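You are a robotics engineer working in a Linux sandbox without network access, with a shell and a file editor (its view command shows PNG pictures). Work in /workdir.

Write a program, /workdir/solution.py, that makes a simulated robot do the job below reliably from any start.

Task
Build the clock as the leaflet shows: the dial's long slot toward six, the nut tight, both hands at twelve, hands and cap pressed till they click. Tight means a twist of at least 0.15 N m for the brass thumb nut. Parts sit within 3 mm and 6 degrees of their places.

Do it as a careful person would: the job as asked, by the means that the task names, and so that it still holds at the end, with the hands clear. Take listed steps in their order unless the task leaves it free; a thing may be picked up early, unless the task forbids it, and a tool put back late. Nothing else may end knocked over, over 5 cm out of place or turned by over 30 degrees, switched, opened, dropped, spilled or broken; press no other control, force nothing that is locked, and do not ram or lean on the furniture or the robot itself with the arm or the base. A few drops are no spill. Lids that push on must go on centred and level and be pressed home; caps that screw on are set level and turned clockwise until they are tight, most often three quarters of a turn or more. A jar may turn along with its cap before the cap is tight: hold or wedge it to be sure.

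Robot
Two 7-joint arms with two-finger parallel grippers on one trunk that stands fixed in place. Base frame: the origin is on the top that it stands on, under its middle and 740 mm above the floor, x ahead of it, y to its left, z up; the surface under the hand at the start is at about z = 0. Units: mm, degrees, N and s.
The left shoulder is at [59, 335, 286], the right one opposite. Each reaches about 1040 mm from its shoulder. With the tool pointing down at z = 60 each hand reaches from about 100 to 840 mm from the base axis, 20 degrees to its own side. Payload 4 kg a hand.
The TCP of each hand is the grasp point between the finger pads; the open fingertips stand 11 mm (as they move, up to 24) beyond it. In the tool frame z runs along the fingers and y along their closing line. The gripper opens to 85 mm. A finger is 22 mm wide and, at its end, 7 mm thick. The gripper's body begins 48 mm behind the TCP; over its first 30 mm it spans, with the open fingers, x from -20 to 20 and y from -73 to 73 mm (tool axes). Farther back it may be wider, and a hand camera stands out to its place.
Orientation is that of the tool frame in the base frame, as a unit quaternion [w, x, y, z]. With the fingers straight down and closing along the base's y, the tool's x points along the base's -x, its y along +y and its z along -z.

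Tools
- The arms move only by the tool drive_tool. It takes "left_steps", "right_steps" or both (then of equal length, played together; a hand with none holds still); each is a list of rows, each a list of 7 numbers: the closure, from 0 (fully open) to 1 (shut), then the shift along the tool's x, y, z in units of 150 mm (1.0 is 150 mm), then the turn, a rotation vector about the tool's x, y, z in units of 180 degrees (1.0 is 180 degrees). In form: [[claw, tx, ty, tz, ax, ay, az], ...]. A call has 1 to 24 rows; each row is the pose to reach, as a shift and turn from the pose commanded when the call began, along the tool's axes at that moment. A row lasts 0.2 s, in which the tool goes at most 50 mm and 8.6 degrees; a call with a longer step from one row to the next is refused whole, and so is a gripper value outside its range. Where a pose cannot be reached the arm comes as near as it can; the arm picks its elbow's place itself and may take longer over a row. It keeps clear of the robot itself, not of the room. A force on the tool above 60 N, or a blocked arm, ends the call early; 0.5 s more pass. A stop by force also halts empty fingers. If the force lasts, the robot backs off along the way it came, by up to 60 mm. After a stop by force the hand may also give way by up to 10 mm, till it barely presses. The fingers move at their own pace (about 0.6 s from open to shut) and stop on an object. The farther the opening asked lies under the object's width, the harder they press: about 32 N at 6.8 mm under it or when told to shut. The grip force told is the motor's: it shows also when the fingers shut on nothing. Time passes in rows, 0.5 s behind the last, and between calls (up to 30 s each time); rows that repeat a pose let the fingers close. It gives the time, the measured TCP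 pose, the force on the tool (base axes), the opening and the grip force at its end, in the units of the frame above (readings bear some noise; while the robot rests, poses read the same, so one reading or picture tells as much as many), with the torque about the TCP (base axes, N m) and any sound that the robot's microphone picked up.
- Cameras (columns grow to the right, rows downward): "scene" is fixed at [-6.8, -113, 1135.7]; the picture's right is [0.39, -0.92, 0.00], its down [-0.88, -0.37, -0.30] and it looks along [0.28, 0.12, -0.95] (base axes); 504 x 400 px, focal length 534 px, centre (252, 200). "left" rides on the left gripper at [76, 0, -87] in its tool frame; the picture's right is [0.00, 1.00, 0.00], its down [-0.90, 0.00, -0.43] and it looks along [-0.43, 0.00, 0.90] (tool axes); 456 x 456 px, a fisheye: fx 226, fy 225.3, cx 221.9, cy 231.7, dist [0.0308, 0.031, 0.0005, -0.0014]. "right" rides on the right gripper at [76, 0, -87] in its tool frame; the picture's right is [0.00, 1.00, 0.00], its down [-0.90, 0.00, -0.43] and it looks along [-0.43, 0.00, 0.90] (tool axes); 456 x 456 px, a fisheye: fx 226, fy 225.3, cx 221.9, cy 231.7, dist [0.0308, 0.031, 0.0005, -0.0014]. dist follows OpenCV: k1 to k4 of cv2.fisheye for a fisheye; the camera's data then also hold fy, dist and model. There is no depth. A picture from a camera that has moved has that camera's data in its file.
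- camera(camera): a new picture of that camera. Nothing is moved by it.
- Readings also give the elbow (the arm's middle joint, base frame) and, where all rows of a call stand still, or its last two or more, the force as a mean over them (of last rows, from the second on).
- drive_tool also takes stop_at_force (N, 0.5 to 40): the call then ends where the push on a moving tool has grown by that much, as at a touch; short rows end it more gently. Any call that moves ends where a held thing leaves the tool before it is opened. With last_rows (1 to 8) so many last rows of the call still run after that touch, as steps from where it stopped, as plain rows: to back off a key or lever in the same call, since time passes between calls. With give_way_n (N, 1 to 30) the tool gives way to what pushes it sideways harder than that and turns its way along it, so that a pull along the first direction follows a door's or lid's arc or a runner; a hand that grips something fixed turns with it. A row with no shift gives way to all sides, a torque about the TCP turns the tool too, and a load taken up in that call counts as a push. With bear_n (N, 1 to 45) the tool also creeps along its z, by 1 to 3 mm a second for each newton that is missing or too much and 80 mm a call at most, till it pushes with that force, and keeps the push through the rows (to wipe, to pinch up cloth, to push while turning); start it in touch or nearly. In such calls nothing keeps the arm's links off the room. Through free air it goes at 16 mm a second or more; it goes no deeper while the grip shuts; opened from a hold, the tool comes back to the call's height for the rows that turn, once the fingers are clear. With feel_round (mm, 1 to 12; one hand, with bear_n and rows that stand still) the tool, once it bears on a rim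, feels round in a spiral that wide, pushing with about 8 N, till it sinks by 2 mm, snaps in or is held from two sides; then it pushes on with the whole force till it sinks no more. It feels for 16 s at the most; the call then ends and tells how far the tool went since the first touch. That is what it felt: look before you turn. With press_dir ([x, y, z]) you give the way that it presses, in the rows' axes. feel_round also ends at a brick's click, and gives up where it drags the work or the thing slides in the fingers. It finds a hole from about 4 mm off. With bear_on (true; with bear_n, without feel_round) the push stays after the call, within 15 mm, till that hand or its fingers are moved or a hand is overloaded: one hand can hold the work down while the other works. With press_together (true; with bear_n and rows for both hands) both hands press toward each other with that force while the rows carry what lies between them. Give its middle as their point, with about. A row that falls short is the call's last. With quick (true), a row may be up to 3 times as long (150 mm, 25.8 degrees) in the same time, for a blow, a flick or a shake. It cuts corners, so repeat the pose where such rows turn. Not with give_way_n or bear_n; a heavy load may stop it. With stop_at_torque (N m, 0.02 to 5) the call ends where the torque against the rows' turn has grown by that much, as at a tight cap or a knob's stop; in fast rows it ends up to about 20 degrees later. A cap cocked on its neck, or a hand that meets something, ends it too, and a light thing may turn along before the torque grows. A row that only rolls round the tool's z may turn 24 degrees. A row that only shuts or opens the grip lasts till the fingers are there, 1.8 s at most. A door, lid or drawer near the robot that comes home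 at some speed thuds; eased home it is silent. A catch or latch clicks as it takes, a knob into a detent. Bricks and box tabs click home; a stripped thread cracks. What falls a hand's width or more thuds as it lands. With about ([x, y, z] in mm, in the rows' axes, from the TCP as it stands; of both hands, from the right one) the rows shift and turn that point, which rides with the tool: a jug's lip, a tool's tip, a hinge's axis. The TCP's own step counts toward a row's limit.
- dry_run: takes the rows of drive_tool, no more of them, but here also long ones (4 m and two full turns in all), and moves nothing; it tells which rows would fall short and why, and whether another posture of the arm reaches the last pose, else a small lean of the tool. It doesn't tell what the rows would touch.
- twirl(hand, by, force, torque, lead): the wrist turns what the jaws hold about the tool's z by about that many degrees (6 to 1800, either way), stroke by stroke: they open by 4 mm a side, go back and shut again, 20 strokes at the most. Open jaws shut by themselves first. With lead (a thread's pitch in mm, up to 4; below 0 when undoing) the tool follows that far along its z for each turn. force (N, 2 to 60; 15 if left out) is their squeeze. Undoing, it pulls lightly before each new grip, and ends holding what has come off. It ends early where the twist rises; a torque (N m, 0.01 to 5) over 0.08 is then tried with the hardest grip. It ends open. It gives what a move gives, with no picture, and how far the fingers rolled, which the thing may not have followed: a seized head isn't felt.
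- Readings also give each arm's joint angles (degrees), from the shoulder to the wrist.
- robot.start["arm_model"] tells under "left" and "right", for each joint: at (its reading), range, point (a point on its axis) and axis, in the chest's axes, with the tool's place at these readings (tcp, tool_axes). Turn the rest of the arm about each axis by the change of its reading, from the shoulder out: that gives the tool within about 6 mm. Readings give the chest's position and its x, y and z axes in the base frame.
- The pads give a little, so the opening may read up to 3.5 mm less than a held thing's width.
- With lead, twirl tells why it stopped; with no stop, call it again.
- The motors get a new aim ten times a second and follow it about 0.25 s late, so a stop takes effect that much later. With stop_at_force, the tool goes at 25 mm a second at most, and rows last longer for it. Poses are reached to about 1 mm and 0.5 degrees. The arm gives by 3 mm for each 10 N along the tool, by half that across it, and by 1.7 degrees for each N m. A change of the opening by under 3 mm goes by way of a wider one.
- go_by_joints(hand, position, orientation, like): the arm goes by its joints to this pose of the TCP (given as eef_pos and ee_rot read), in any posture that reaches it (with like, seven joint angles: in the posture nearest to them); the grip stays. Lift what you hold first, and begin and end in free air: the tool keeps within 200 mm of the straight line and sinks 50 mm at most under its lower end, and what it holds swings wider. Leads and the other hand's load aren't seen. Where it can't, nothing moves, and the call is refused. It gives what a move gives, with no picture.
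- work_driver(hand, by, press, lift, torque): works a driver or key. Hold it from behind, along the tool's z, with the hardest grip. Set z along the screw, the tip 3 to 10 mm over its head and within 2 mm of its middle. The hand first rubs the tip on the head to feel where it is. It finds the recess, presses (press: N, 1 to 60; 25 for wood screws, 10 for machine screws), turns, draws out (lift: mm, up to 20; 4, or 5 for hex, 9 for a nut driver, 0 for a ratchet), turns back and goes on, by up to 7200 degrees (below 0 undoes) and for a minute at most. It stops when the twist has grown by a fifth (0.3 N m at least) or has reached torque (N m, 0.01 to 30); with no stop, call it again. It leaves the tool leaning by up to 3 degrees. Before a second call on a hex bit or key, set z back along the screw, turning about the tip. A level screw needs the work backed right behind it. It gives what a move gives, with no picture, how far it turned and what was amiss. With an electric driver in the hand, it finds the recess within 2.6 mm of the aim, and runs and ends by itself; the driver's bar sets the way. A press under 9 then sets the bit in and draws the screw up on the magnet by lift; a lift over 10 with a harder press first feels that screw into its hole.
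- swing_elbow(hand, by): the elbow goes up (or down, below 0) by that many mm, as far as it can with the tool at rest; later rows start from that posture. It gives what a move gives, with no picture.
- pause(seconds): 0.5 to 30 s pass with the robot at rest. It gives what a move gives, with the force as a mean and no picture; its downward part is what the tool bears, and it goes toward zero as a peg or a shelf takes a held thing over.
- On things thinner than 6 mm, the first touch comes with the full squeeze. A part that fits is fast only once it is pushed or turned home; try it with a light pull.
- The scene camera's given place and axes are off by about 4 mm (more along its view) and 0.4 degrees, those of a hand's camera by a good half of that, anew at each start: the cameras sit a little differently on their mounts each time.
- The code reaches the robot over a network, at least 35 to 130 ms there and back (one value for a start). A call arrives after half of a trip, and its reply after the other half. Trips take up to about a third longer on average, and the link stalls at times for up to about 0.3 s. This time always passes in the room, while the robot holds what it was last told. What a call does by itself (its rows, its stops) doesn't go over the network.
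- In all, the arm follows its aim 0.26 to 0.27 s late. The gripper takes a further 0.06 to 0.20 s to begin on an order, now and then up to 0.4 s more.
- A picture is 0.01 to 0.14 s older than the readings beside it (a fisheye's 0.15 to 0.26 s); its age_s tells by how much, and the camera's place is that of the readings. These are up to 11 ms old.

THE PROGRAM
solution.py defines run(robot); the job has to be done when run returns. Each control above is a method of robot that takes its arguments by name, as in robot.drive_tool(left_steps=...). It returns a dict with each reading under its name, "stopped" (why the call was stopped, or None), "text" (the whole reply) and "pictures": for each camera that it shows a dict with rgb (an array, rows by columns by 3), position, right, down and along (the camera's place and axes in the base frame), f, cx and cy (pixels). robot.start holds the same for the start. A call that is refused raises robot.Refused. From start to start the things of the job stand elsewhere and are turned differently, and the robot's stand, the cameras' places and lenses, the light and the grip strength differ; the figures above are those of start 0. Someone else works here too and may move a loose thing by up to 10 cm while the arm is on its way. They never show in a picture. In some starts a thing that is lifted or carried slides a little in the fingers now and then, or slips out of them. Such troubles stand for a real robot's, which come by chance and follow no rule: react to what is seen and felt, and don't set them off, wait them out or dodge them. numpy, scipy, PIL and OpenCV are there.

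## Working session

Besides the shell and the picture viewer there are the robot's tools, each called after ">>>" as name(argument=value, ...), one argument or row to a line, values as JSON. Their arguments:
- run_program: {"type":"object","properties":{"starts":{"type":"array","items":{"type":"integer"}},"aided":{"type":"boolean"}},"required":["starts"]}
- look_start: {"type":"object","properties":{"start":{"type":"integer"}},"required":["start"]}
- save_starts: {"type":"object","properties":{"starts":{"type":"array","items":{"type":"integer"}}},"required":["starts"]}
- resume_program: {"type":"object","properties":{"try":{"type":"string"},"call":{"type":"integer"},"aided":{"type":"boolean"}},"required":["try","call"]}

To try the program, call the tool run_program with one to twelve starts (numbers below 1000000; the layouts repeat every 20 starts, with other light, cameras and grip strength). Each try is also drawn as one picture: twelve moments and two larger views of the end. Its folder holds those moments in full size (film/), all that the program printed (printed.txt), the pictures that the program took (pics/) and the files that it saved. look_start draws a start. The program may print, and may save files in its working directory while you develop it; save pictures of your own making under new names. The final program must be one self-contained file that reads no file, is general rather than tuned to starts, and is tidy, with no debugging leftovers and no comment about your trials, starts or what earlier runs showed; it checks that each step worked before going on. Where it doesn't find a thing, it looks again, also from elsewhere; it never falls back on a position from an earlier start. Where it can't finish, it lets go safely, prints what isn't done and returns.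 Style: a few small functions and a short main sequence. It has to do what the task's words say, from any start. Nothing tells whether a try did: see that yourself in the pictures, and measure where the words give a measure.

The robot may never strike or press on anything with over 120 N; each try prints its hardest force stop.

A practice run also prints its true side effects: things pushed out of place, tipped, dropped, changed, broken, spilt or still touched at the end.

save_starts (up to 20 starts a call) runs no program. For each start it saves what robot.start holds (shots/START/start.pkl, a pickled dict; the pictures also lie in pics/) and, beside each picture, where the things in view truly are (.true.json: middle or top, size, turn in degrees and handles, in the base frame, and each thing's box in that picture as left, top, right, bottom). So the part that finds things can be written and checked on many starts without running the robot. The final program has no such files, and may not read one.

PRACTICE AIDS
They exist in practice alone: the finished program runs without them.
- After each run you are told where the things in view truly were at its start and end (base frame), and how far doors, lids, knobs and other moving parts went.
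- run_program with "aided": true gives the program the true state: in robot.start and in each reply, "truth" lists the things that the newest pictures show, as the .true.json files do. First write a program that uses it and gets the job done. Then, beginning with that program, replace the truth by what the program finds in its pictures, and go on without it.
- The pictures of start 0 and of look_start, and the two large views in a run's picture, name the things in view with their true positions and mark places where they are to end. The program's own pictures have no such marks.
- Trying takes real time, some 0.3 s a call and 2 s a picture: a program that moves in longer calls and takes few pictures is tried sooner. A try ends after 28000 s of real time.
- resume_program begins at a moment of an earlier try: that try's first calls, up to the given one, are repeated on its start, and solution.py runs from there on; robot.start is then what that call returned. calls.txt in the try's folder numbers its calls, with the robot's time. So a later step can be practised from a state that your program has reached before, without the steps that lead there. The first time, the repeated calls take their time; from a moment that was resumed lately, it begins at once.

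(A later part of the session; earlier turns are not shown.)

```bash
cd /workdir && cat src/h_handle.py
```

```text
# ---------------------------------------------------------------- picking and setting down

SLACK = 11
AROUND = np.vstack([np.zeros(3), circle(1, 0, 6), circle(2, 0, 12), np.zeros(3), circle(1.4, 0, 7), circle(3, 0, 16)])


@dataclass
class Part:
    """A loose part as measured, the height of what it rests on, and the solids about it."""
    kind: Kind
    pose: np.ndarray
    floor: float
    solids: list


@dataclass
class Held:
    """A part in the fingers, its pose in the tool frame, and their opening when they took it."""
    kind: Kind
    grip: np.ndarray
    width: float


def settled(bench, kind, views, at):
    """A measured pose made to agree with what the part rests on, and that thing's height."""
    lowest = apply(at, kind.points)[:, 2].min()
    floor = bench.floor(at[:3, 3]) or BOARD_TOP * (lowest > 5.5)
    foot = DIMPLE_FLOOR if kind in NUMERALS and floor == BOARD_TOP else floor
    if kind in NUMERALS and norm((apply(bench.back, SOCKETS) - at[:3, 3])[:, :2]).min() < 3:
        foot = SOCKET_FLOOR
    if tilt_of(at) < 1 and abs(lowest - foot) < 6:
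        return refine(kind, views, shifted(at, (foot - at[2, 3]) * Z), rise=0.01)[0], floor
    if tilt_of(at) > 1 and not kind.has_blade:
        at = aimed(turned([bearing(at[:3, 2])], [tilt_of(at)], [0])[0], apply(at, kind.middle), kind.middle)
    return shifted(at, np.clip(floor - lowest, -2, 3) * Z), floor


def has_glint(views, end):
    """Whether a bead's upper end shows a tiny bright spot, as its dome does and its flat foot doesn't."""
    ring = np.abs(np.hypot(*np.mgrid[-4:5, -4:5]) - 3.65) < 0.65
    return any((rgb.min(-1) - ndimage.maximum_filter(rgb.min(-1), footprint=ring))[near].max() > 7
               for rgb, near in close_ups(views, end, 5))


def has_bore(views, end):
    """Whether the cap's upper end shows a small dark spot, as only its foot does."""
    return any(ndimage.black_tophat(np.log(rgb[..., 0] + 10), 11)[near].max() > 0.7
               for rgb, near in close_ups(views, end, 1.5))


def which_way_round(bench, arm, kind, at, views):
    """A part's pose with its foot at the right end.  The nut's faces look alike: it lies as it was last put down."""
    middle, flipped = apply(at, kind.middle), at @ kind.flip
    up, down = sorted((at, flipped), key=tilt_of)
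    if kind.has_blade and tilt_of(up) < 20:
        views = two_looks(bench, arm, middle, across=at[:3, 0])
        up = up if up is at else refine(kind, views, levelled(up, up[2, 3]))[0]
        (_, upright), (down, inverted) = (refine(kind, views, guess, tipping=5) for guess in (up, down))
        print('   faces', round(upright, 2), round(inverted, 2), tilt_of(at).round(), [abs(90 - angle_between(v.origin - middle, at[:3, 0])).round() for v in views])  # DEBUG
        if max(upright, inverted) < 0.3:
            raise Trouble(f'the {kind.name} is no longer where it was')
        return down if inverted > upright + 0.02 else up
    if kind is NUT:
        return min(at, flipped, key=lambda way: angle_between(way[:3, 2], bench.nut_axis + Z / 3))
    if kind.has_blade:
        return at
    if tilt_of(up) > 30:
        views = two_looks(bench, arm, middle, across=at[:3, 2])
        fits = [refine(kind, views, guess, tipping=10) for guess in (at, flipped)]
        print('   ends', [round(float(f[1]), 2) for f in fits], [abs(90 - angle_between(v.origin - middle, at[:3, 2])).round() for v in views])  # DEBUG
        return max(fits, key=lambda fit: fit[1])[0]
    down = refine(kind, views, down)[0]
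    end = down[:3, 3]
    if kind is CAP:
        return down if has_bore(views, end) else up
    return up if has_glint(views, end) or has_glint(two_looks(bench, arm, middle, others=views), end) else down


def inspect(bench, kind, point):
    """Measures the part of this kind that lies about here; None if there is none."""
    arm = bench.take(nearest_arm(bench, point))
    if abs(arm.width - LOOKING_WIDTH) > 8:
        arm.open(LOOKING_WIDTH)
    views = two_looks(bench, arm, point)
    at = measure(kind, views, point)
    print('   saw', kind.name, arm.name, point.round(), None if at is None else (at[:3, 3].round(1), tilt_of(at).round()), [tuple(map(float, d)) for d in DEBUG[-4:] if len(d) == 3 and np.isscalar(d[0])]); DEBUG.clear()  # DEBUG
    bench.notice(views, point, 140)
    if at is None:
        bench.sightings = [s for s in bench.sightings if s.kind is not kind or norm(s.point - point) > 12]
        return None
    at, floor = settled(bench, kind, views, which_way_round(bench, arm, kind, at, views))
    middle = apply(at, kind.middle)
    bench.forget(middle)
    wood = [cell for half, step, inner in ((48, 4, kind.radius + 2), (108, 12, 52))
            for cell in boards(views, middle, half, step) if norm(cell[:2] - middle[:2]) > inner]
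    return Part(kind, at, floor, bench.solids(middle) + wood)


def strays(bench, kind):
    """The places on the dial that look most like this part."""
    arm, centre = bench.take(clock_arm(bench)), bench.back[:3, 3] + DIAL_TOP * Z + kind.middle
    views = two_looks(bench, arm, centre, 45)
    poses, scores = match(kind, views, centre, upright_attitudes(kind)[::2], 60, 0)
    return [Sighting(kind, apply(poses[scores.argmax()], kind.centre), views)]


def find_part(bench, kind):
    """Looks closely at the likeliest places of a part, and over the whole table again if it is at none."""
    def promise(sighting):
        on_clock = sighting.likeness > 0.5 and bench.floor(sighting.point) > 0
        return sighting.likeness + 0.3 * on_clock + 0.06 * bench.whim()

    for _ in range(3):
        for _ in range(5):
            best = max((s for s in bench.sightings if s.kind is kind and s.likeness > 0.38), key=promise, default=None)
            if best is None:
                break
            bench.sightings.remove(best)
            part = inspect(bench, kind, best.point)
            if part:
                return part
        survey(bench)
        bench.notice(bench.overviews)
        bench.sightings += strays(bench, kind)
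    raise Trouble(f'no {kind.name} is to be found')


def grasp(spin, lean, height, slide, width):
    """A tool pose in a part's frame: the edge of the fingertips crosses the part's axis at this height."""
    return aimed(pointing(spin, lean, spin), height * Z, (-slide, 0, tip_reach(width)))


def working_grasps(kind):
    """Grasps with which a part can be fitted: tool poses in its frame, their widths and their costs."""
    for spin, lean in itertools.product(range(0, 360, 15), [0] if kind is NUT else [0, 12, -12, 24, -24]):
        over_blade = kind.has_blade and abs(wrap(spin, 180)) > 20
        height = kind.tips + 1.3 * over_blade + 5 * np.sin(np.radians(abs(lean)))
        cost = abs(lean) / 4 + 3 * over_blade + kind.has_blade * abs(spin - 180) / 45
        if not over_blade or abs(lean) < 20:
            yield grasp(spin, lean, height, 6 * np.sign(lean), 2 * kind.radius), 2 * kind.radius, cost


def righting_grasps(kind, tilt):
    """Grasps that serve to stand up a part that lies at this tilt."""
    width, leans = 2 * kind.radius, (0, 15, -15, 25, -25, 35, -35, 45, -45, 55, -55)
    upper_end = kind.flip if tilt > 120 and not kind.has_blade else np.eye(4)
    for spin, lean, share, slide in itertools.product(range(0, 360, 15), leans, (0.2, 0.35, 0.5), (-6, -3, 0, 3, 6)):
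        if not kind.has_blade or abs(wrap(spin, 180)) < 20:
            yield upper_end @ grasp(spin, lean, share * kind.height, slide, width), width, 6 * share + abs(slide) / 4
    if kind.has_blade:
        yield from side_grasps(kind)
        for way, lean in itertools.product((1, -1), (0, 40, 45, 55, 60)):
            corner = (-11 * way * (lean > 0), 0, tip_reach(width))
            yield kind.flip @ aimed(pointing(90 - 90 * way, lean), Z - 3 * X, corner), width, 0


def side_grasps(kind):
    """Grasps of a part that lies on its side: by its two faces, and across its axis."""
    for spin, slide, depth in itertools.product(range(0, 360, 15), (-6, 0, 6), (3.5, 0, -2)[:1 + 2 * kind.has_blade]):
        options = [(pose(turn=spin * Z) @ pose(turn=side * X), kind.height) for side in (90, -90)]
        if not kind.has_blade:
            options += [(pointing(spin, lean, spin), 2 * kind.radius) for lean in (70, -70, 90, -90, 110, -110)]
        for attitude, width in options:
            yield aimed(attitude, kind.middle, (slide, 0, tip_reach(width) - depth)), width, abs(slide) / 4 + depth / 4


def choose_grasps(bench, arm, part, grasps, seats, seat_costs):
    """For one arm, the cost of each grasp with which to bring a part to one of the seats."""
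    grasps, widths, costs = grasps
    tools, totals, seat = part.pose @ grasps, np.full(len(costs), np.inf), seats[0, :3, 3]
    usable = np.flatnonzero(np.isfinite(costs) & (arm.side * tools[:, 1, 3] > -360))
    if len(usable):
        flatness = np.maximum(grasps[usable, :3, 2] @ seats[:, 2, :3].T + 0.57, 0)
        reach = costs[usable] + effort(arm, from_above(tools[usable])) + (seat_costs + 40 * flatness).min(1)
        for k in np.argsort(reach)[:min(np.isfinite(reach).sum(), 120)]:
            i, steep = usable[k], flatness[k] <= max(flatness[k].min(), 0.45)
            drops, drop_costs = seats[steep] @ grasps[i], np.broadcast_to(seat_costs, len(seats))[steep]
            drop_costs = drop_costs + crowding(drops, widths[i] + 6, bench.solids(seat), bench.floor(seat) - 1)
            best = np.argsort(drop_costs)[:48]
            totals[i] = costs[i] + (drop_costs[best] + effort(arm, from_above(drops[best]))).min()
    return totals


def pick(bench, part, grasps, seats, seat_costs):
    """Picks a part up so that it can be brought to one of the seats.

    Returns the arm that holds it, or None where no grasp serves.
    """
    grasps, widths, costs = map(np.array, zip(*grasps))
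    tools = part.pose @ grasps
    costs = costs + lean_of(tools) / 15 + 10 * np.abs(tools[:, 2, 1]) + 2 * bench.whim(len(costs))
    for width in set(widths):
        costs[widths == width] += crowding(tools[widths == width], width + SLACK, part.solids, part.floor)
    totals = {arm: choose_grasps(bench, arm, part, (grasps, widths, costs), seats, seat_costs) for arm in bench.arms}
    least = {arm: (totals[arm] + effort(arm, from_above(tools))).min() + arm.is_parked + 2 * bench.whim()
             for arm in totals}
    arm = min(least, key=least.get)
    if not np.isfinite(least[arm]):
        return None
    i = go(bench.take(arm), from_above(tools), totals[arm], part.solids)
    print('   pick', arm.name, 'lean', lean_of(tools[i]).round(), 'yaw', bearing(-tools[i, :3, 0]).round(), 'cost', totals[arm][i].round(1))  # DEBUG
    take_hold(arm, part, tools[i], widths[i])
    arm.line(shifted(arm.aim, max(seats[0, 2, 3] + 32 - part.floor, 45) * Z), 10)
    check_hold(arm)
    return arm


def take_hold(arm, part, tool, width):
    """Comes straight down to a pose and shuts the fingers on a part that is this wide."""
    arm.open(width + SLACK)
    arm.line(shifted(tool, 22 * Z), 15, stop_at_force=5)
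    if arm.line(tool, 2, stop_at_force=4) and arm.miss(tool) > 3:
        print('   miss', (arm.tool - tool)[:3, 3], arm.read('contact_force'))  # DEBUG
        raise Trouble(f'the fingers met something beside the {part.kind.name}')
    arm.open(0)
    print('   width', arm.width, width)  # DEBUG
    if abs(arm.width - width) > 2:
        raise Trouble(f'the {part.kind.name} is not in the fingers')
    grip = inverse(arm.tool) @ part.pose
    grip[1, 3] -= apply(grip, part.kind.middle)[1]
    arm.held = Held(part.kind, grip, arm.width)


def check_hold(arm):
    if abs(arm.width - arm.held.width) > 2:
        raise Trouble(f'the {arm.held.kind.name} slipped in the fingers')


def let_go(arm, rise=45):
    arm.held = None
    arm.open(arm.width + 9)
    arm.line(shifted(arm.aim, rise * Z), 10)


def free_spots(bench, kind, point):
    """The two best places on the bare table, in both arms' reach, for a part from here; and the solids about."""
    spots = grid(np.arange(130, 480, 20), np.arange(-260, 261, 20), [0])
    spots = spots[np.all([np.abs(norm((spots - arm.shoulder)[:, :2]) - 490) < 200 for arm in bench.arms], 0)]
    solids = bench.solids() + boards(bench.overviews, np.array([300, 0, 0]), 340, 12)
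    room = np.minimum(distance_to(solids, spots), distance_to(ROBOT_SOLIDS, spots + 100 * Z) - 70)
    way = norm(spots - point)
    costs = way / 20 + 15 * (way < 40) + 8 * bench.whim(len(spots)) - np.minimum(room, 45 + kind.span)
    return spots[np.argsort(costs)[:2]], solids


def resting_attitudes(kind, at):
    """Attitudes from which a part falls upright or at least gets nearer to that, each with its cost."""
    axis, tilt = unit(np.cross(at[:3, 2] + 1e-3 * X, Z)), tilt_of(at)
    if tilt > 120 and kind.has_blade:
        return [(pose(turn=-pitch * Y), pitch - 66) for pitch in (66, 72, 76)] + [(kind.flip, 50)]
    if tilt > 120:
        return [(pose(turn=90 * X) @ spin, 5) for spin in SPINS[::2]] + [(kind.flip, 50)]
    topples = np.degrees(np.arctan(2 * kind.radius / kind.height))
    tilts = {share * (topples - 12): 12 * share for share in (0, 0.4, 0.8) if share * topples <= tilt}
    tilts |= {tilt: 30} if tilt > 20 else {}
    return [(pose(turn=(tilt - left) * axis) @ aimed(at, np.zeros(3)), cost) for left, cost in tilts.items()]


def resting_places(bench, kind, at):
    """Poses on the bare table at which to let go of a part, and their costs."""
    spots, solids = free_spots(bench, kind, at[:3, 3])
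    seats, costs = [], []
    for (attitude, cost), spot in itertools.product(resting_attitudes(kind, at), spots):
        poses = aimed(SPINS @ attitude, spot, kind.middle)
        points = apply(poses, kind.points)
        cramped = np.maximum(20 - distance_to(solids, points * [1, 1, 0]).min(1), 0)
        for drop in (1.5, 4, 7, 11, 15):
            seats.append(shifted(poses, (drop - points[..., 2].min()) * Z))
            costs.append(cost * CHANCE.uniform(1, 1.2, len(poses)) + drop + cramped)
    return np.concatenate(seats), np.concatenate(costs)


def set_down(bench, arm, seats, costs):
    """Puts the held part down at one of these poses, and notes it there."""
    kind, tools = arm.held.kind, seats @ inverse(arm.held.grip)
    costs = costs + lean_of(tools) / 15 + crowding(tools, arm.width + 6, bench.solids(), -0.7)
    i = go(arm, from_above(tools), costs, bench.solids())
    print('   down', arm.name, seats[i, :3, 3], 'tilt', tilt_of(seats[i]).round(), 'lean', lean_of(tools[i]).round())  # DEBUG
    arm.line(shifted(tools[i], 10 * Z), 15, stop_at_force=5)
    arm.line(tools[i], 1, stop_at_force=3)
    arm.held = None
    arm.open(arm.width + (14 if abs(tools[i, 2, 1]) < 0.3 else 6))
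    arm.line(arm.aim @ pose(-40 * Z), 5)
    arm.line(shifted(arm.aim, 25 * Z), 10)
    bench.expect(kind, apply(seats[i], kind.centre))
    if kind is NUT:
        bench.nut_axis = seats[i, :3, 2]


def drag(bench, touches, step, solids, floor):
    """Sets the shut fingertips on one of these points of a thing, and draws it along by a step."""
    tools = np.concatenate([aimed(ATTITUDES, touch, (0, 0, tip_reach(0))) for touch in touches])
    routes = np.stack([shifted(tools, 45 * Z), tools, shifted(tools, step)], 1)
    costs = lean_of(tools) / 4 + crowding(routes[:, 1:], 0, solids, floor).sum(1)
    arm = bench.take(min(bench.arms, key=lambda arm: (costs + effort(arm, routes)).min()))
    arm.open(0)
    tool = tools[go(arm, routes, costs, solids)]
    arm.line(shifted(tool, 14 * Z), 10, stop_at_force=4)
    arm.line(shifted(tool, -5 * Z), 1, stop_at_force=2.5)
    print('   drag', arm.name, step.round(), lean_of(tool).round(), (arm.tool - tool)[:3, 3], arm.read('contact_force'))  # DEBUG
    arm.line(shifted(arm.aim, step), norm(step) / 22, bear_n=4)
    print('   dragged', (arm.tool - tool)[:3, 3], arm.read('contact_force'))  # DEBUG
    arm.line(shifted(arm.aim, 45 * Z), 10)


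def drag_clear(bench, part):
    """Draws a part that has no room for a grasp to where there is more."""
    kind, top = part.kind, apply(part.pose, part.kind.middle)
    steps = circle(36, 0, 24)
    room = distance_to(part.solids, top + np.linspace(0.2, 1, 5)[:, None, None] * steps).clip(max=40).sum(0)
    step = steps[np.argmax(room + 10 * bench.whim(len(steps)))]
    top[2] = apply(part.pose, kind.pieces[0])[:, 2].max()
    drag(bench, [top, top + 4 * unit(step)], step, part.solids, part.floor)
    bench.expect(kind, apply(part.pose, kind.centre) + step / 2)


def fetch(bench, kind, seats):
    """Gets a part into a hand that can bring it to one of these poses on the back; returns that arm.

    A part that lies badly is first drawn clear, or stood up on the bare table.
    """
    for _ in range(6):
        part = find_part(bench, kind)
        tilt = tilt_of(part.pose)
        arm = tilt < 20 and pick(bench, part, working_grasps(kind), bench.back @ seats, 0)
        if arm:
            return arm
        places = resting_places(bench, kind, part.pose)
        arm = pick(bench, part, righting_grasps(kind, tilt), *places) or pick(bench, part, side_grasps(kind), *places)
        if arm:
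            set_down(bench, arm, *places)
        else:
            drag_clear(bench, part)
    raise Trouble(f'the {kind.name} does not come to lie well for a grasp')


def line_up(bench, arm, seats, hover):
    """Holds a part over its seat and measures both in one picture; returns the tool pose that seats it."""
    held = arm.held
    for _ in range(3):
        tools, seat = bench.back @ seats @ inverse(held.grip), apply(bench.back, seats[0, :3, 3])
        off_centre = norm((apply(tools, CAMERA[None])[:, 0] - bench.back[:3, 3])[:, :2])
        costs = off_centre / 40 + crowding(shifted(tools, 4 * Z), arm.width + 9, bench.solids(seat), bench.floor(seat))
        i = go(arm, from_above(tools, hover), costs, bench.solids())
        check_hold(arm)
        view = arm.look()
        if see_back(bench, [view]):
            seen, share = measure_held(held.kind, view, held.grip)
            print('   held', held.kind.name, seen[:3, 3] - held.grip[:3, 3], turn_of(seen @ inverse(held.grip)), round(share, 2))  # DEBUG
            if share > 0.48 and abs(apply(seen, held.kind.middle)[1]) < 2.3:
                held.grip = seen
            return bench.back @ seats[i] @ inverse(held.grip)
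        find_back(bench, arm)
    raise Trouble('the back is not to be seen')


def lower(goals, offsets, force, slack):
    """Lowers a held part to these poses of the hands, with one offset after another where it is stopped.

    Returns the offset with which it came within `slack` of the goal, or None.
    """
    def short():
        return np.mean([arm.tool[2, 3] - goal[2, 3] for arm, goal in goals.items()])

    height = short()
    for offset in offsets:
        move({arm: shifted(goal, offset + height * Z) for arm, goal in goals.items()}, 4)
        move({arm: shifted(goal, offset) for arm, goal in goals.items()}, force / 6, stop_at_force=force)
        print('   lower', offset[:2], round(short(), 1), *[(a.tool[:2, 3] - goals[a][:2, 3], a.read('contact_force')) for a in goals])  # DEBUG
        if short() < slack:
            return offset
        height = short() + 2
        move({arm: shifted(goal, offset + height * Z) for arm, goal in goals.items()}, 3)
    return None
```

```bash
cd /workdir && for s in 171 175 177 179; do echo "=== $s"; grep -B7 -A9 -E '^Trouble: the (nut|blue|cap)' runs/073_start$s/log.txt | grep -v -E 'twirl|press ' | sed -E 's/np.float64//g; s/array//g; s/ +/ /g' | cut -c1-150; done
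```

```text
=== 171
 dial [350.6 -79.5 34. ] 1.9 0.2 0.84
 back [351.1 -78.8] -0.0 0.93
== done the long slot toward six 205.4
 saw nut right [ 464. -284. 10.] (([ 463.3, -288.2, 11.7]), (0.0)) [(0.0, 0.84, 0.79), (4.0, 0.83, 0.79), (1.0, 0.85, 0.78), (3.0, 0.83, 0.77)]
 pick right lean 0.0 yaw -15.0 cost 0.3
 width 23.8 23.2
 ~ drive_tool None stopped in row 7 (right hand): the held thing left the tool; the comma
Trouble: the nut slipped in the fingers.
 back [352.3 -80.8] -0.2 0.79
 on shaft nut [ 2.1 0.4 51.7] 0.0 0.28 -0.01
 saw nut right [ 466. -291. 10.] (([ 462.7, -288. , 10.7]), (0.0)) [(0.0, 0.84, 0.83), (1.0, 0.85, 0.83), (4.0, 0.84, 0.82), (24.0, 0.67, 0.82)]
 pick right lean 0.0 yaw -15.0 cost 0.6
 width 23.6 23.2
 back [351.5 -80.2] -0.2 1.0
 held nut [-0.3 -0.9 -0. ] [-0. -0. 0.] 0.83
 ~ drive_tool None stopped in row 13 (right hand): the force on the tool changed by as mu
 lower [0. 0.] 0.3 (([-0.1, 0.1]), ([-0.6, 1. , 0.8]))
--
 lower [-0.6 1. ] 5.0 (([-0.9, 1.4]), ([0. , 0.2, 0.8]))
 ~ drive_tool None stopped in row 6 (right hand): the force on the tool changed by as muc
 lower [-1.2 0. ] 4.7 (([-0.8, 0.2]), ([-0.5, 0.6, 0.1]))
 ~ drive_tool None stopped in row 6 (right hand): the force on the tool changed by as muc
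 lower [-0.6 -1. ] 4.7 (([-0.5, -0.6]), ([-0.2, -0.3, -0.2]))
 ~ drive_tool None stopped in row 6 (right hand): the force on the tool changed by as muc
 lower [ 0.6 -1. ] 4.6 (([ 0.5, -1.1]), ([-0.7, 0. , -0.1]))
Trouble: the blue bead does not go into its socket.
 down right [190. -60. 1.5] tilt 0.0 lean 24.0
 back [351. -81.1] -0.5 0.91
 socket 3 [-0.1 0.9] 0.33 0.55
 back [351.9 -81.4] -0.4 0.83
 socket 3 [-0.6 -0.8] 0.35 0.54
 saw blue bead left [208. 248. 10.] (([207.8, 248.9, 0.4]), (0.0)) [(0.0, 1.0, 0.84)]
 pick right lean 0.0 yaw 0.0 cost 4.7
 width 17.5 17.6
 back [351.5 -81.9] -0.6 0.81
=== 175
 back [ 349.2 -230.1] 0.3 0.8
 on shaft minute hand [ 0.4 -0. 55.1] -0.0 0.94 0.77
== done the minute hand 1555.2
 saw cap right [ 130. -458. 10.] (([ 125.4, -456.6, -0.2]), (0.0)) [(0.0, 0.99, 0.78)]
 pick right lean 24.0 yaw -60.0 cost 7.6
 width 14.3 13.8
 ~ go_by_joints None stopped (right hand): the held thing left the tool; the commanded pose
Trouble: the cap slipped in the fingers.
 back [ 351. -229.8] 0.0 0.87
 on shaft cap [ 0.1 -0.6 54.3] 0.0 0.55 0.33
 saw cap right [ 273. -405. 10.] (([ 273.5, -408.2, 11.8]), (0.0)) [(0.0, 1.0, 0.87)]
 pick right lean 12.0 yaw 15.0 cost 3.9
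 width 13.9 13.8
 back [ 350.6 -230.4] 0.1 0.93
 held cap [ 0.1 -0.2 -0. ] [-0. 0. -0.] 1.0
 lower [0. 0.] -0.4 (([-0. , -0.3]), ([-0.3, -0.3, 0. ]))
=== 177
 dial [ 372.4 -147.9 34.7] 176.8 0.8 0.83
 back [ 371.7 -147.2] 176.1 0.92
== done the long slot toward six 261.8
 saw nut right [ 454. -348. 10.] (([ 452.3, -353.7, 11.6]), (0.0)) [(0.0, 0.87, 0.77), (4.0, 0.89, 0.76), (1.0, 0.86, 0.76), (32.0, 0.63, 0.76)]
 pick right lean 0.0 yaw -135.0 cost 0.3
 width 23.6 23.2
 ~ drive_tool None stopped in row 7 (right hand): the held thing left the tool; the comma
Trouble: the nut slipped in the fingers.
 back [ 372. -147.] 175.9 0.45
 back [ 370.8 -147.1] 176.1 0.92
 on shaft nut [ 0.6 0.4 50.8] 0.0 0.23 -0.0
 saw nut right [ 455. -359. 10.] (([ 453.2, -355.5, 12.6]), (0.0)) [(0.0, 0.9, 0.76)]
 pick right lean 0.0 yaw -135.0 cost 1.1
 width 23.6 23.2
 back [ 371.1 -146.7] 176.2 0.96
 held nut [ 0.6 -0.8 -0. ] [-0. -0. -0.] 0.78
 ~ drive_tool None stopped in row 12 (right hand): the force on the tool changed by as mu
=== 179
 lower [0. 0.] -0.1 (([ 0.2, -0.3]), ([-0.6, -0.8, 0. ]))
 back [ 350.1 -133.6] -4.5 0.82
 socket 6 [ 0.9 -0.3] 0.76 1.0
== done the blue bead at 6 689.0
 saw blue bead left [275. 25. 10.] (([274.5, 25.3, 0.1]), (0.0)) [(0.0, 0.99, 0.82)]
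 pick left lean 0.0 yaw 180.0 cost 4.9
 width 0.0 17.6
Trouble: the blue bead is not in the fingers.
 back [ 349.4 -134. ] -4.4 0.95
 socket 9 [-0.6 -0.6] 0.44 0.5
 back [ 350.4 -133.9] -4.3 0.9
 socket 9 [0.9 0.6] 0.43 0.5
 saw blue bead right [178. 24. 10.] (([177.8, 25.3, 0.5]), (0.0)) [(0.0, 0.91, 0.86)]
 pick right lean 0.0 yaw 135.0 cost 4.5
 width 18.0 17.6
 back [ 349.8 -134.3] -4.4 0.79
 held blue bead [-0.1 -0.3 0. ] [ 0. -0. 0.] 1.0
```

```bash
cd /workdir && cat src/a_geo.py src/d_see.py
```

```text
"""Builds the sand dollar clock: dial, nut, twelve beads, hour hand, minute hand, cap.

Lengths are in mm, angles in degrees, forces in N.  A pose is a 4 x 4 matrix in the base frame.
"""
import itertools
from contextlib import contextmanager
from dataclasses import dataclass
from functools import cache, cached_property

import cv2
import numpy as np
from scipy import ndimage
from scipy.sparse.csgraph import dijkstra
from scipy.spatial.transform import Rotation

X, Y, Z = np.eye(3)


class Trouble(Exception):
    """A step did not work."""


# ---------------------------------------------------------------- geometry

def norm(v):
    return np.linalg.norm(v, axis=-1)


def unit(v):
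    return v / np.maximum(norm(v), 1e-9)[..., None]


def wrap(angle, period=360):
    return (angle + period / 2) % period - period / 2


def heading(angle):
    """Level unit vectors at these angles from the x axis."""
    a = np.radians(angle)
    return np.stack([np.cos(a), np.sin(a), np.zeros_like(a)], -1)


def bearing(v):
    return np.degrees(np.arctan2(v[..., 1], v[..., 0]))


def angle_between(a, b):
    return np.degrees(np.arccos(np.clip(np.sum(unit(a) * unit(b), -1), -1, 1)))


def pose(shift=(0, 0, 0), turn=(0, 0, 0)):
    """The pose with this origin and this rotation vector."""
    m = np.eye(4)
    m[:3, :3] = Rotation.from_rotvec(np.array(turn, float), degrees=True).as_matrix()
    m[:3, 3] = shift
    return m


def level(x, y, yaw, z=0.0):
    return pose((x, y, z), yaw * Z)


def levelled(m, z=0.0):
    return level(*m[:2, 3], bearing(m[:3, 0]), z)


def turn_of(m):
    return Rotation.from_matrix(m[..., :3, :3]).as_rotvec(degrees=True)


def inverse(m):
    return np.linalg.inv(m)


def apply(m, points):
    return points @ np.swapaxes(m[..., :3, :3], -1, -2) + (m[..., None, :3, 3] if m.ndim > 2 else m[:3, 3])


def shifted(m, by):
    m = m.copy()
    m[..., :3, 3] += by
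    return m


def pointing(yaw, lean=0.0, toward=0.0):
    """A tool that points down, its camera facing along yaw, its wrist leaning toward a bearing."""
    return pose(turn=lean * heading(toward + 90)) @ pose(turn=yaw * Z) @ pose(turn=180 * Y)


def aimed(attitude, target, at=(0, 0, 0)):
    """The tool pose with this attitude that has the target at the point `at` of the tool frame."""
    m = attitude.copy()
    m[..., :3, 3] = target - attitude[..., :3, :3] @ np.array(at, float)
    return m


def circle(radius, z=0.0, count=24):
    return radius * heading(np.arange(count) * 360 / count) + z * Z


def grid(*axes):
    return np.stack(np.meshgrid(*axes, indexing='ij'), -1).reshape(-1, len(axes)).astype(float)


# ---------------------------------------------------------------- pictures

def colour_gains(picture):
    """Factors that undo a hand camera's colour cast, found from the gripper's dark body in its picture."""
    body = np.mean(picture['rgb'][-66:-16, 130:320], (0, 1))
    return np.array([1.08, 1.02, 0.9]) * body.mean() / body


class View:
    """A hand camera's picture.  `mount` is that camera's correction, shared by all its pictures."""

    def __init__(self, picture, gains, mount, tool, width):
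        rgb = np.asarray(picture['rgb'], np.float32)
        unclipped = 1 - (rgb.min(-1, keepdims=True) / 255) ** 8
        self.rgb = np.minimum(rgb * gains ** unclipped, 255).astype(np.float32)
        self.given = pose(picture['position'])
        self.given[:3, :3] = np.array([picture['right'], picture['down'], picture['along']]).T
        self.focal = np.array([picture['f'], picture['fy']])
        self.centre = np.array([picture['cx'], picture['cy']])
        self.dist = np.array(picture['dist'])
        self.mount, self.tool, self.width = mount, tool, width

    @property
    def frame(self):
        return self.given @ pose(self.mount[:3], self.mount[3:])

    @property
    def origin(self):
        return self.frame[:3, 3]

    def stretch(self, theta):
        return 1 + np.polyval([*self.dist[::-1], 0], theta ** 2)

    def project(self, points):
        frame = self.frame
        v = (points - frame[:3, 3]) @ frame[:3, :3]
        off = np.maximum(norm(v[..., :2]), 1e-9)
        theta = np.arctan2(off, v[..., 2])
        return self.centre + self.focal * v[..., :2] * (theta * self.stretch(theta) / off)[..., None]

    def rays(self, pixels):
        v = (pixels - self.centre) / self.focal
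        theta = norm(v)
        for _ in range(10):
            theta = norm(v) / self.stretch(theta)
        return np.concatenate([unit(v) * np.sin(theta)[..., None], np.cos(theta)[..., None]], -1) @ self.frame[:3, :3].T

    def shows(self, pixels):
        """Which of these pixels lie in the picture and are not taken up by the hand itself."""
        column, row = np.moveaxis(np.round(pixels).astype(int), -1, 0)
        height, width = self.free.shape
        return self.free[np.clip(row, 0, height - 1), np.clip(column, 0, width - 1)] > 0

    @cached_property
    def free(self):
        free = np.zeros(self.rgb.shape[:2], np.uint8)
        cv2.circle(free, tuple(int(c) for c in self.centre), 250, 1, -1)
        free[:3] = free[-3:] = free[:, :3] = free[:, -3:] = 0
        for block in hand_blocks(self.width):
            self.blank(free, apply(self.tool, block))
        return free

    def blank(self, mask, points):
        """Clears the part of a mask that a convex body takes up."""
        cv2.fillConvexPoly(mask, cv2.convexHull(self.project(points).round().astype(np.int32)), 0)

    def hit(self, pixels, z):
        """Where these pixels' rays meet the level plane at height z."""
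        rays, origin = self.rays(pixels), self.origin
        return origin + rays * ((z - origin[2]) / np.minimum(rays[..., 2], -1e-3))[..., None]


def sample(image, pixels):
    """The image's values between its pixels."""
    flat = pixels.reshape(-1, 2).astype(np.float32)
    padded = np.resize(flat, (-(-len(flat) // 1024), 1024, 2))
    values = cv2.remap(image.astype(np.float32), padded, None, cv2.INTER_CUBIC, borderMode=cv2.BORDER_REPLICATE)
    return values.reshape(-1, *image.shape[2:])[:len(flat)].reshape(pixels.shape[:-1] + image.shape[2:])


# ---------------------------------------------------------------- fitting outlines to pictures

BRIGHT, RED, BLUE, LOCAL = (1 / 3, 1 / 3, 1 / 3), (1, 0, 0), (0, 0, 1), (0, 0, 0)


def plan_view(view, centre, half, step, slope=np.eye(4)):
    """Points of a square grid, their colours in the picture, and which of them it shows."""
    ticks = np.arange(-half, half + step / 2, step)
    points = centre + apply(slope, grid(ticks, ticks, [0])).reshape(len(ticks), len(ticks), 3)
    pixels = view.project(points)
    return points, sample(view.rgb, pixels).clip(0, 255), view.shows(pixels)


def find_edges(view, points, tangents, mix, reach):
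    """Near these points of an outline, the pixels where a mix of colours rises most steeply outward.

    The mix LOCAL stands for the difference between the colours outside and inside.
    """
    pixels = view.project(points)
    normals = unit((view.project(points + 0.1 * tangents) - pixels)[:, ::-1] * [-1, 1])
    steps = np.arange(-reach - 1, reach + 1.1, 0.25)
    colours = sample(view.rgb, pixels[:, None] + steps[:, None] * normals[:, None])
    mix = np.where(mix.any(1)[:, None], mix, unit(colours[:, -4:].mean(1) - colours[:, :4].mean(1)))
    slope = ndimage.gaussian_filter1d(np.sum(colours * mix[:, None], -1), 2, order=1)[:, 4:-4]
    peak = slope.argmax(1)
    inside = np.clip(peak, 1, slope.shape[1] - 2)
    a, b, c = (slope[np.arange(len(peak)), inside + k] for k in (-1, 0, 1))
    offset = steps[inside + 4] + 0.125 * (a - c) / np.minimum(a - 2 * b + c, -1e-6)
    shown = view.shows(pixels - 2 * normals) & view.shows(pixels + 2 * normals)
    return pixels + offset[:, None] * normals, normals, shown & (peak == inside) & (b > 0.6), shown


def fit_pose(views, outline, start, spread, frame=None, reaches=(4, 3, 2, 1.5)):
    """Moves a thing until outline(view, pose), given in the thing's own frame, lies on the pictures' edges.

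    `spread` tells how far it may shift and turn along the axes of `frame`; six more numbers let the
    camera's mount change too.  Returns the pose and the share of the outline in view that has an edge.
    """
    frame = start if frame is None else frame
    mount, values = views[0].mount.copy(), np.zeros(len(spread))
    stiffness = np.diag(1 / np.array(spread, float) ** 2)

    def place(trial):
        if len(trial) > 6:
            views[0].mount[:] = mount + trial[6:]
        return frame @ pose(trial[:3], trial[3:6]) @ inverse(frame) @ start

    for reach in reaches:
        now, found, shown = place(values), [], 0
        for view in views:
            points, tangents, mix = outline(view, now)
            pixels, normals, good, seen = find_edges(view, apply(now, points), tangents @ now[:3, :3].T, mix, reach)
            found.append((view, points[good], pixels[good], normals[good]))
            shown += seen.sum()

        def misses(trial):
            at = place(trial)
            return np.concatenate([np.sum((v.project(apply(at, p)) - u) * n, -1) for v, p, u, n in found])

        for _ in range(4):
            miss = misses(values)
            slope = np.array([(misses(values + step) - miss) * 1e3 for step in np.eye(len(values)) / 1e3])
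            weighted = slope / (1 + (4 * miss / reach) ** 2)
            values -= np.linalg.solve(weighted @ slope.T + stiffness, weighted @ miss + stiffness @ values)
    return place(values), np.sum(np.abs(misses(values)) < 0.8) / max(shown, 20)


def rings(centres, radius, mix, count):
    """The outline of level circles."""
    spokes = circle(1, 0, count)
    points = (np.reshape(centres, (-1, 1, 3)) + radius * spokes).reshape(-1, 3)
    return points, np.resize(np.cross(Z, spokes), points.shape), np.resize(mix, points.shape)


def joined(*outlines):
    return [np.vstack(part) for part in zip(*outlines)]


def sight(eye, target):
    """Axes right, down and along of a straight look at a target."""
    along = unit(target - eye)
    right = unit(np.cross(along, [0.6, 0.8, 0.05]))
    return np.array([right, np.cross(along, right), along])


def silhouette(pieces, view, at, mix, spacing=1.0):
    """The outline of a body made of convex pieces, as this picture shows it at this pose."""
    eye = apply(inverse(at), view.origin)
    axes = sight(eye, pieces[0].mean(0))

    def flat(points):
        v = (points - eye) @ axes.T
        return (100 * v[:, :2] / v[:, 2:]).astype(np.float32)

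    loops = [piece[cv2.convexHull(flat(piece), clockwise=True, returnPoints=False)[:, 0]] for piece in pieces]
    outlines = []
    for loop in loops:
        closed = np.vstack([loop, loop[:1]])
        way = np.append(0, np.cumsum(norm(np.diff(flat(closed), axis=0))))
        stops = np.arange(0, way[-1], spacing * 100 / norm(eye))
        points = np.stack([np.interp(stops, way, column) for column in closed.T], -1)
        tangents = unit(np.diff(closed, axis=0))[np.searchsorted(way, stops, 'right') - 1]
        free = np.array([all(cv2.pointPolygonTest(flat(other), tuple(map(float, p)), True) < -0.5
                             for other in loops if other is not loop) for p in flat(points)])
        outlines.append((points[free], tangents[free], np.tile(mix, (free.sum(), 1))))
    return joined(*outlines)
```

```bash
cd /workdir && cat src/e_parts.py src/f_back.py
```

```text
# ---------------------------------------------------------------- the small parts

def shares(rgb):
    """Red, green and blue as shares of their sum."""
    return np.moveaxis((rgb + 5) / (rgb.sum(-1, keepdims=True) + 15), -1, 0)


def is_green(rgb):
    r, g, b = shares(rgb)
    return (g - np.maximum(r, b) > 0.045) & (b - r < 0.08)


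def is_blue(rgb):
    r, g, b = shares(rgb)
    return b - np.maximum(r, g) > 0.15


def is_red(rgb):
    r, g, b = shares(rgb)
    return (r - 2 * g + b > 0.1) & (r - b > 0.12)


def is_brass(rgb):
    r, g, b = shares(rgb)
    return (g - b > 0.185) & (r > g - 0.02) & (r - 2 * g + b < 0.03)


def is_black(rgb):
    r, _, b = shares(rgb)
    grey = rgb.mean(-1).astype(np.uint8)
    return (grey < 0.58 * cv2.medianBlur(grey, len(grey) // 10 * 2 + 1)) & (np.abs(r - b) < 0.1)


def lathed(*profile, count=24):
    return np.vstack([circle(radius, z, count) for radius, z in profile])


def pointer(root, widest, length):
    """A clock hand: its hub, and its blade along x."""
    edge = np.array([[5, root, 0], [0.7 * length, widest, 0], [length, 0.1, 0]])
    blade = np.vstack([edge, edge * [1, -1, 1]])
    return [lathed((8, 0), (8, 6.4)), np.vstack([blade, blade + 1.3 * Z])]


@dataclass(eq=False)
class Kind:
    """A kind of part.  Its frame lies in the middle of its foot, with z up along its axis.

    `tips` is the height over its foot at which the fingertips end when they hold it.
    """
    name: str
    coloured: object
    pieces: list
    tips: float
    bore: float = 0.0
    mix: tuple = LOCAL

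    def __post_init__(self):
        self.points = np.vstack(self.pieces)
        self.radius, self.height = self.pieces[0][:, 0].max(), self.pieces[0][:, 2].max()
        self.has_blade = len(self.pieces) > 1
        self.middle, self.flip = self.height / 2 * Z, pose(self.height * Z, 180 * X)
        self.centre = self.middle + self.has_blade * self.points[:, 0].max() / 3 * X
        self.span = norm(self.points - self.centre).max()

    def outline(self, view, at):
        parts = [silhouette(self.pieces, view, at, self.mix)]
        eye = unit(apply(inverse(at), view.origin) - self.middle)
        if self.bore and abs(eye[2]) > 0.3:
            face = (eye[2] > 0) * self.height * Z
            points, tangents, mix = rings(face, self.bore, BRIGHT, 16)
            parts.append((points, tangents * np.sign(eye[2]), mix))
        return joined(*parts)


BEAD = [lathed((8, 0), (8.8, 0.8), (8.8, 14.5), (8.1, 16.4), (6.3, 18), (3.3, 18.9))]
ORANGE = Kind('orange bead', is_red, BEAD, 7.5, mix=(-0.6, 0.8, -0.2))
BLUE_BEAD = Kind('blue bead', is_blue, BEAD, 7.5)
GREEN = Kind('green bead', is_green, BEAD, 7.5, mix=(0.6, -0.8, 0.2))
NUMERALS = [ORANGE if hour == 0 else GREEN if hour % 3 else BLUE_BEAD for hour in range(12)]
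NUT = Kind('nut', is_brass, [lathed((11.6, 0), (11.6, 9))], 1.5, 4.25)
CAP = Kind('cap', is_brass, [lathed((6.9, 0), (6.9, 9.1), (4, 11.8))], 2)
HOUR = Kind('hour hand', is_black, pointer(3.4, 5.1, 50), 1, 2.9)
MINUTE = Kind('minute hand', is_red, pointer(2.3, 3.5, 72), 1, 1.65)
CELL = 0.7


def tilt_of(poses):
    return angle_between(poses[..., :3, 2], Z)


def turned(*angles):
    """Attitudes for all combinations of these turns about z, y and x."""
    angles = grid(*angles)
    poses = np.tile(np.eye(4), (len(angles), 1, 1))
    poses[:, :3, :3] = Rotation.from_euler('ZYX', angles, degrees=True).as_matrix()
    return poses


SPINS = turned(np.arange(0, 360, 15), [0], [0])


def leaning_attitudes(kind, yaw):
    """The ways in which a part may lean or lie; a blade points roughly along yaw."""
    if kind.has_blade:
        yaws = yaw + np.add.outer([0, 180], np.arange(-10, 11, 5)).ravel()
        return turned(yaws, [-14, 0, 14], [-80, -40, 0, 40, 80, 180])
    return turned(np.arange(0, 360, 15), [20, 35, 50, 70, 90] if kind is NUT else [25, 60, 90, 180], [0])


def edge_field(image, faint):
    """Two channels that give the doubled direction of edges; all but faint edges count alike."""
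    along, across = (np.atleast_3d(ndimage.gaussian_filter(image, 1, order, axes=(0, 1))) for order in ((1, 0), (0, 1)))
    a, b, mixed = (along ** 2).sum(-1), (across ** 2).sum(-1), (along * across).sum(-1)
    return np.dstack([a - b, 2 * mixed]) / (a + b + faint ** 2)[..., None]


def cast(eye, points, centre):
    """The cells of a plan view about a centre in which an eye sees these points."""
    return (eye + (points - eye) * (centre[2] - eye[2]) / (points[:, 2:] - eye[2]) - centre)[:, :2] / CELL


def template(kind, eye, at, centre):
    """Weights for a plan view's edges and colour that add up to 1 where it shows the part."""
    half = int(kind.span * 1.25 / CELL) + 5
    shape = np.zeros((2 * half + 1,) * 2, np.uint8)
    for piece in kind.pieces:
        corners = (16 * (cast(eye, apply(at, piece), centre)[:, ::-1] + half)).astype(np.int32)
        cv2.fillConvexPoly(shape, cv2.convexHull(corners), 255, cv2.LINE_AA, 4)
    shape = shape.astype(np.float32) / 255
    edges = edge_field(shape, 0.3)
    border = cv2.dilate(shape, np.ones((7, 7))) - shape
    return np.dstack([0.7 * edges / norm(edges).sum(), 0.3 * (shape / shape.sum() - border / border.sum())])


def match(kind, views, near, attitudes, reach, rise=10):
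    """For each attitude, the pose near a point at which the part matches the pictures best, and how well."""
    poses = aimed(attitudes, near, kind.centre)
    shifts = grid(*[np.arange(-reach, reach + 0.1)] * 2, np.arange(-rise, rise + 1, 2))
    scores = np.zeros((len(poses), len(shifts)), np.float32)
    for view in views:
        cells = cast(view.origin, near + shifts, near).round().astype(int)
        margin = np.abs(cells).max()
        _, rgb, shown = plan_view(view, near, (margin + int(kind.span * 1.25 / CELL) + 5) * CELL, CELL)
        field = (np.dstack([edge_field(rgb, 3), kind.coloured(rgb)]) * shown[..., None]).astype(np.float32)
        for score, at in zip(scores, poses):
            response = cv2.matchTemplate(field, template(kind, view.origin, at, near).astype(np.float32), cv2.TM_CCORR)
            score += response[tuple((cells + margin).T)] / len(views)
    return shifted(poses, shifts[scores.argmax(1)]), scores.max(1)


def refine(kind, views, guess, rise=3.0, tipping=0.01):
    spread = (3, 3, rise, tipping, tipping, 10 if kind.has_blade else 0.01)
    return fit_pose(views, kind.outline, guess, spread, guess @ pose(kind.middle), (2.5, 2, 1.5, 1.5))


def upright_attitudes(kind):
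    return turned(np.arange(0, 360 if kind.has_blade else 1, 3), [0], [0])


def close_ups(views, point, radius):
    """Each picture's plan view of a point, and which of its cells lie within a radius of that point."""
    for view in views:
        points, rgb, _ = plan_view(view, point, radius + 6, 0.5)
        yield rgb, norm(points - point) < radius


def has_colour(kind, views, at):
    """Whether a round part at this pose is of its kind's colour."""
    middle = apply(at, kind.middle)
    return any(kind.coloured(rgb)[near].mean() > 0.4 for rgb, near in close_ups(views, middle, kind.radius))


def oddness(kind, tilt):
    """How unlikely a part is to rest at this tilt."""
    if kind.has_blade or kind is NUT or abs(tilt - 90) < 12:
        return 0.1
    return 0.2 if kind is CAP and tilt > 168 else 0.35


def measure(kind, views, near, reach=20):
    """A part's pose from close pictures; None if they don't show it near that point."""
    poses, scores = match(kind, views, near, upright_attitudes(kind), reach)
    if scores.max() < 0.36:
        return None
    guess = poses[scores.argmax()]
    best, share = refine(kind, views, guess)
    best_score = share + scores.max()
    DEBUG.append((0, round(share, 2), round(float(scores.max()), 2)))  # DEBUG
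    if share < 0.88:
        attitudes = leaning_attitudes(kind, bearing(guess[:3, 0]))
        poses, scores = match(kind, views, apply(guess, kind.centre), attitudes, 14)
        for _ in range(3):
            guess = poses[scores.argmax()]
            at, share = refine(kind, views, guess, tipping=10)
            score = share + scores.max() - oddness(kind, tilt_of(at))
            DEBUG.append((round(float(tilt_of(at))), round(share, 2), round(float(scores.max()), 2)))  # DEBUG
            if score > best_score:
                best, best_score = at, score
            scores[angle_between(poses[:, :3, 2], guess[:3, 2]) < 30] = 0
    return best if best_score > 1.1 and (kind.has_blade or has_colour(kind, views, best)) else None


def measure_held(kind, view, grip):
    """A held part's pose in the tool frame, starting from what it was, and the share of its outline seen there."""
    guess = view.tool @ grip
    turns = turned(np.arange(-24, 25, 2) if kind.has_blade else [0], [0], [0])
    poses, scores = match(kind, [view], apply(guess, kind.centre), guess @ turns, 12 if kind.has_blade else 5, 0)
    guess = poses[scores.argmax()]
    ray = unit(apply(guess, kind.middle) - view.origin)
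    guess = shifted(guess, ray * (apply(view.tool @ grip, kind.middle) - apply(guess, kind.middle))[2] / ray[2])
    spread = (2, 1, 0.2, 0.01, 0.01, 10 if kind.has_blade else 0.01)
    frame = aimed(view.tool, apply(guess, kind.middle))
    at, share = fit_pose([view], kind.outline, guess, spread, frame, (2.5, 2, 1.5, 1.5))
    return inverse(view.tool) @ at, share
DEBUG = []  # DEBUG


# ---------------------------------------------------------------- the back and the dial

BACK_TOP, BACK_RADIUS, HUB_TOP = 22.0, 124.0, 34.0
SOCKET_RING, SOCKET_RADIUS, SOCKET_FLOOR = 100.0, 9.45, 15.7
SOCKETS = SOCKET_RING * heading(-30.0 * np.arange(12))
SEATED_BEAD = np.maximum(BEAD[0] + SOCKET_FLOOR * Z, (-99, -99, BACK_TOP))
FLAT = (10, 10, 0.01, 0.001, 0.001, 10)


def warmth(rgb):
    """About 0 for the table, 0.13 for pine, 0.27 for oak and 0.4 for brass."""
    r, _, b = shares(rgb)
    return r - b


def ring_mean(values, shown, step, inner, outer):
    """Around each cell, the mean of the shown values between two radii."""
    ticks = np.arange(-np.ceil(outer / step), np.ceil(outer / step) + 1) * step
    radius = np.hypot(*np.meshgrid(ticks, ticks))
    kernel = ((radius >= inner) & (radius <= outer)).astype(np.float32)
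    total, count = (cv2.filter2D(v.astype(np.float32), -1, kernel / kernel.sum(), borderType=cv2.BORDER_CONSTANT)
                    for v in (values * shown, shown))
    return total / np.maximum(count, 0.45)


def back_outline(view, at, filled=()):
    """The back's rim and sockets.  Its x axis points to twelve; `filled` lists the hours that have a bead."""
    empty = np.setdiff1d(np.arange(12), filled)
    beads = [silhouette([SEATED_BEAD + SOCKETS[hour]], view, at, NUMERALS[hour].mix, 5) for hour in filled]
    return joined(rings(BACK_TOP * Z, BACK_RADIUS, BLUE, 90),
                  rings(SOCKETS[empty] + BACK_TOP * Z, SOCKET_RADIUS, BRIGHT, 16), *beads)


def spot_back(view):
    """The rough pose of the oak back, up to a turn of whole hours; None if the picture lacks it."""
    points, rgb, shown = plan_view(view, view.origin * [1, 1, 0] + BACK_TOP * Z, 380, 2.5)
    oak = np.clip(warmth(rgb) / 0.22, 0, 1) * ~is_red(rgb)
    score = ring_mean(oak, shown, 2.5, 100, 122) - ring_mean(oak, shown, 2.5, 127, 140)
    score += np.minimum(score, 0.5) + ring_mean(oak, shown, 2.5, 80, 122) - 1
    centre = points[np.unravel_index(score.argmax(), score.shape)]
    if score.max() < 0.4:
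        return None
    turns = np.arange(0, 360, 1.5)
    pixels = view.project(centre + SOCKET_RING * heading(turns)[:, None] + circle(5, 0, 6))
    colour = np.log(sample(view.rgb, pixels).clip(0) + 20).mean(1)
    shown = view.shows(pixels).all(1)
    dark = norm(colour - np.percentile(colour[shown], [70, 50, 50], axis=0).diagonal())
    wave = np.sum((dark - dark[shown].mean()) * shown * np.exp(12j * np.radians(turns)))
    return level(*centre[:2], np.degrees(np.angle(wave)) / 12)


def turned_to_twelve(views, back):
    """The back's pose turned by whole hours so that its x axis points to the brass hanger."""
    patch = grid(np.arange(128, 148, 3), np.arange(-10, 11, 4), [1])
    options = [back @ level(0, 0, 30 * hour) for hour in range(12)]
    brass = np.zeros(12)
    for view in views:
        pixels = view.project(apply(np.array(options), patch))
        shown = view.shows(pixels) & (norm(view.hit(pixels, BACK_TOP)[..., :2] - back[:2, 3]) > BACK_RADIUS + 3)
        brass += np.sum(is_brass(sample(view.rgb, pixels).clip(0)) & shown, 1) / np.maximum(shown.sum(1), 10)
    order = np.argsort(brass)
    return options[order[-1]], (brass[order[-1]] - brass[order[-2]]) / len(views)


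DIAL_RADIUS, DIAL_THICKNESS, DIAL_TOP = 75.0, 4.0, 38.0
DISC = lathed((DIAL_RADIUS, 0), (DIAL_RADIUS, DIAL_THICKNESS), count=120)


def oval(angle, middle, length, width):
    """The outline of a mark on the dial that lies along a spoke."""
    spokes, at = circle(1, 0, 12), level(0, 0, angle, DIAL_THICKNESS)
    tangents = unit(np.cross(Z, spokes) * [length, width, 0]) @ at[:3, :3].T
    return apply(at, middle * X + spokes * [length, width, 0]), tangents, np.resize(RED, spokes.shape)


MARKS = [oval(180, 34.5, 9.2, 1.9)] + [oval(side * angle, *size) for side in (1, -1) for angle, *size in
                                       ((15.6, 47.2, 3, 3), (68, 48.5, 5.7, 1.7), (144, 46.3, 5.7, 1.7))]


def dial_outline(view, at):
    """The dial's rim and marks.  Its x axis points away from the long slot."""
    return joined(rings(DIAL_THICKNESS * Z, DIAL_RADIUS - 0.3, LOCAL, 90), *MARKS)


def is_teal(rgb):
    r, g, b = shares(rgb)
    return np.minimum(g, b) - r > 0.06


def dial_turn(views, at):
    """The dial's pose turned about its axis so that its marks lie on dark places."""
    options = at @ turned(range(360), [0], [0])
    points, tangents, _ = joined(*MARKS)
    outward = np.cross(tangents, Z)
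    contrast = np.zeros(len(options))
    for view in views:
        inner, outer = (view.project(apply(options, points + step * outward)) for step in (-1.5, 3))
        rise = np.log(sample(view.rgb[..., 0], outer).clip(20) / sample(view.rgb[..., 0], inner).clip(20))
        contrast += np.mean(rise.clip(-0.3, 0.3) * view.shows(inner) * view.shows(outer), 1)
    return options[contrast.argmax()]


def spot_dial(views, near, half, step, slopes=(np.eye(4),)):
    """The rough pose, up to a turn about its axis, at which the pictures best show the dial's teal border."""
    best, found = 0.6, None
    for z, slope in itertools.product(range(4, 60, 12), slopes):
        score = 0
        for view in views:
            points, rgb, shown = plan_view(view, near * [1, 1, 0] + z * Z, half, step, slope)
            teal = is_teal(rgb)
            score += np.maximum(sum(sign * ring_mean(teal, shown, step, *radii)
                                    for sign, *radii in ((1, 64, 74), (-1, 78, 90), (-1, 0, 55))), 0)
        if score.max() > best:
            middle = points[np.unravel_index(score.argmax(), score.shape)]
            best, found = score.max(), aimed(slope, middle, DIAL_THICKNESS * Z)
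    print('   spot', None if found is None else (found[:3, 3], tilt_of(found).round()), round(best, 2))  # DEBUG
    return found


def measure_dial(views, near):
    """The pose of the dial, which may lean, from close pictures; None if they don't show it."""
    slopes = [np.eye(4)] + [pose(turn=tilt * way) for tilt in (12, 24) for way in circle(1, 0, 8)]
    at = spot_dial(views, near, 150, 3, slopes)
    if at is None:
        return None
    rim = rings(DIAL_THICKNESS * Z, DIAL_RADIUS - 0.3, RED, 90)
    at, _ = fit_pose(views, lambda *_: rim, at, (10, 10, 10, 8, 8, 0.01), reaches=(8, 6, 4, 2))
    at, share = fit_pose(views, dial_outline, dial_turn(views, at), (5, 5, 5, 3, 3, 10))
    print('   dial', at[:3, 3], bearing(at[:3, 0]).round(1), tilt_of(at).round(1), round(share, 2))  # DEBUG
    if tilt_of(at) < 2.5:
        at, share = fit_pose(views, dial_outline, levelled(at, at[2, 3]), (5, 5, 5, 0.001, 0.001, 5))
    return at if share > 0.45 else None


def sight_back(views, filled):
    """Where one of these pictures shows the back best; None if none does."""
    spread = (10, 10, 10, 1, 1, 10)
    fits = [fit_pose([view], lambda *at: back_outline(*at, filled), guess, spread, reaches=(6, 4, 2, 1.5))
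            for view in views for guess in [spot_back(view)] if guess is not None]
    at, share = max(fits, key=lambda fit: fit[1], default=(None, 0))
    return levelled(at) if share > 0.5 else None
```

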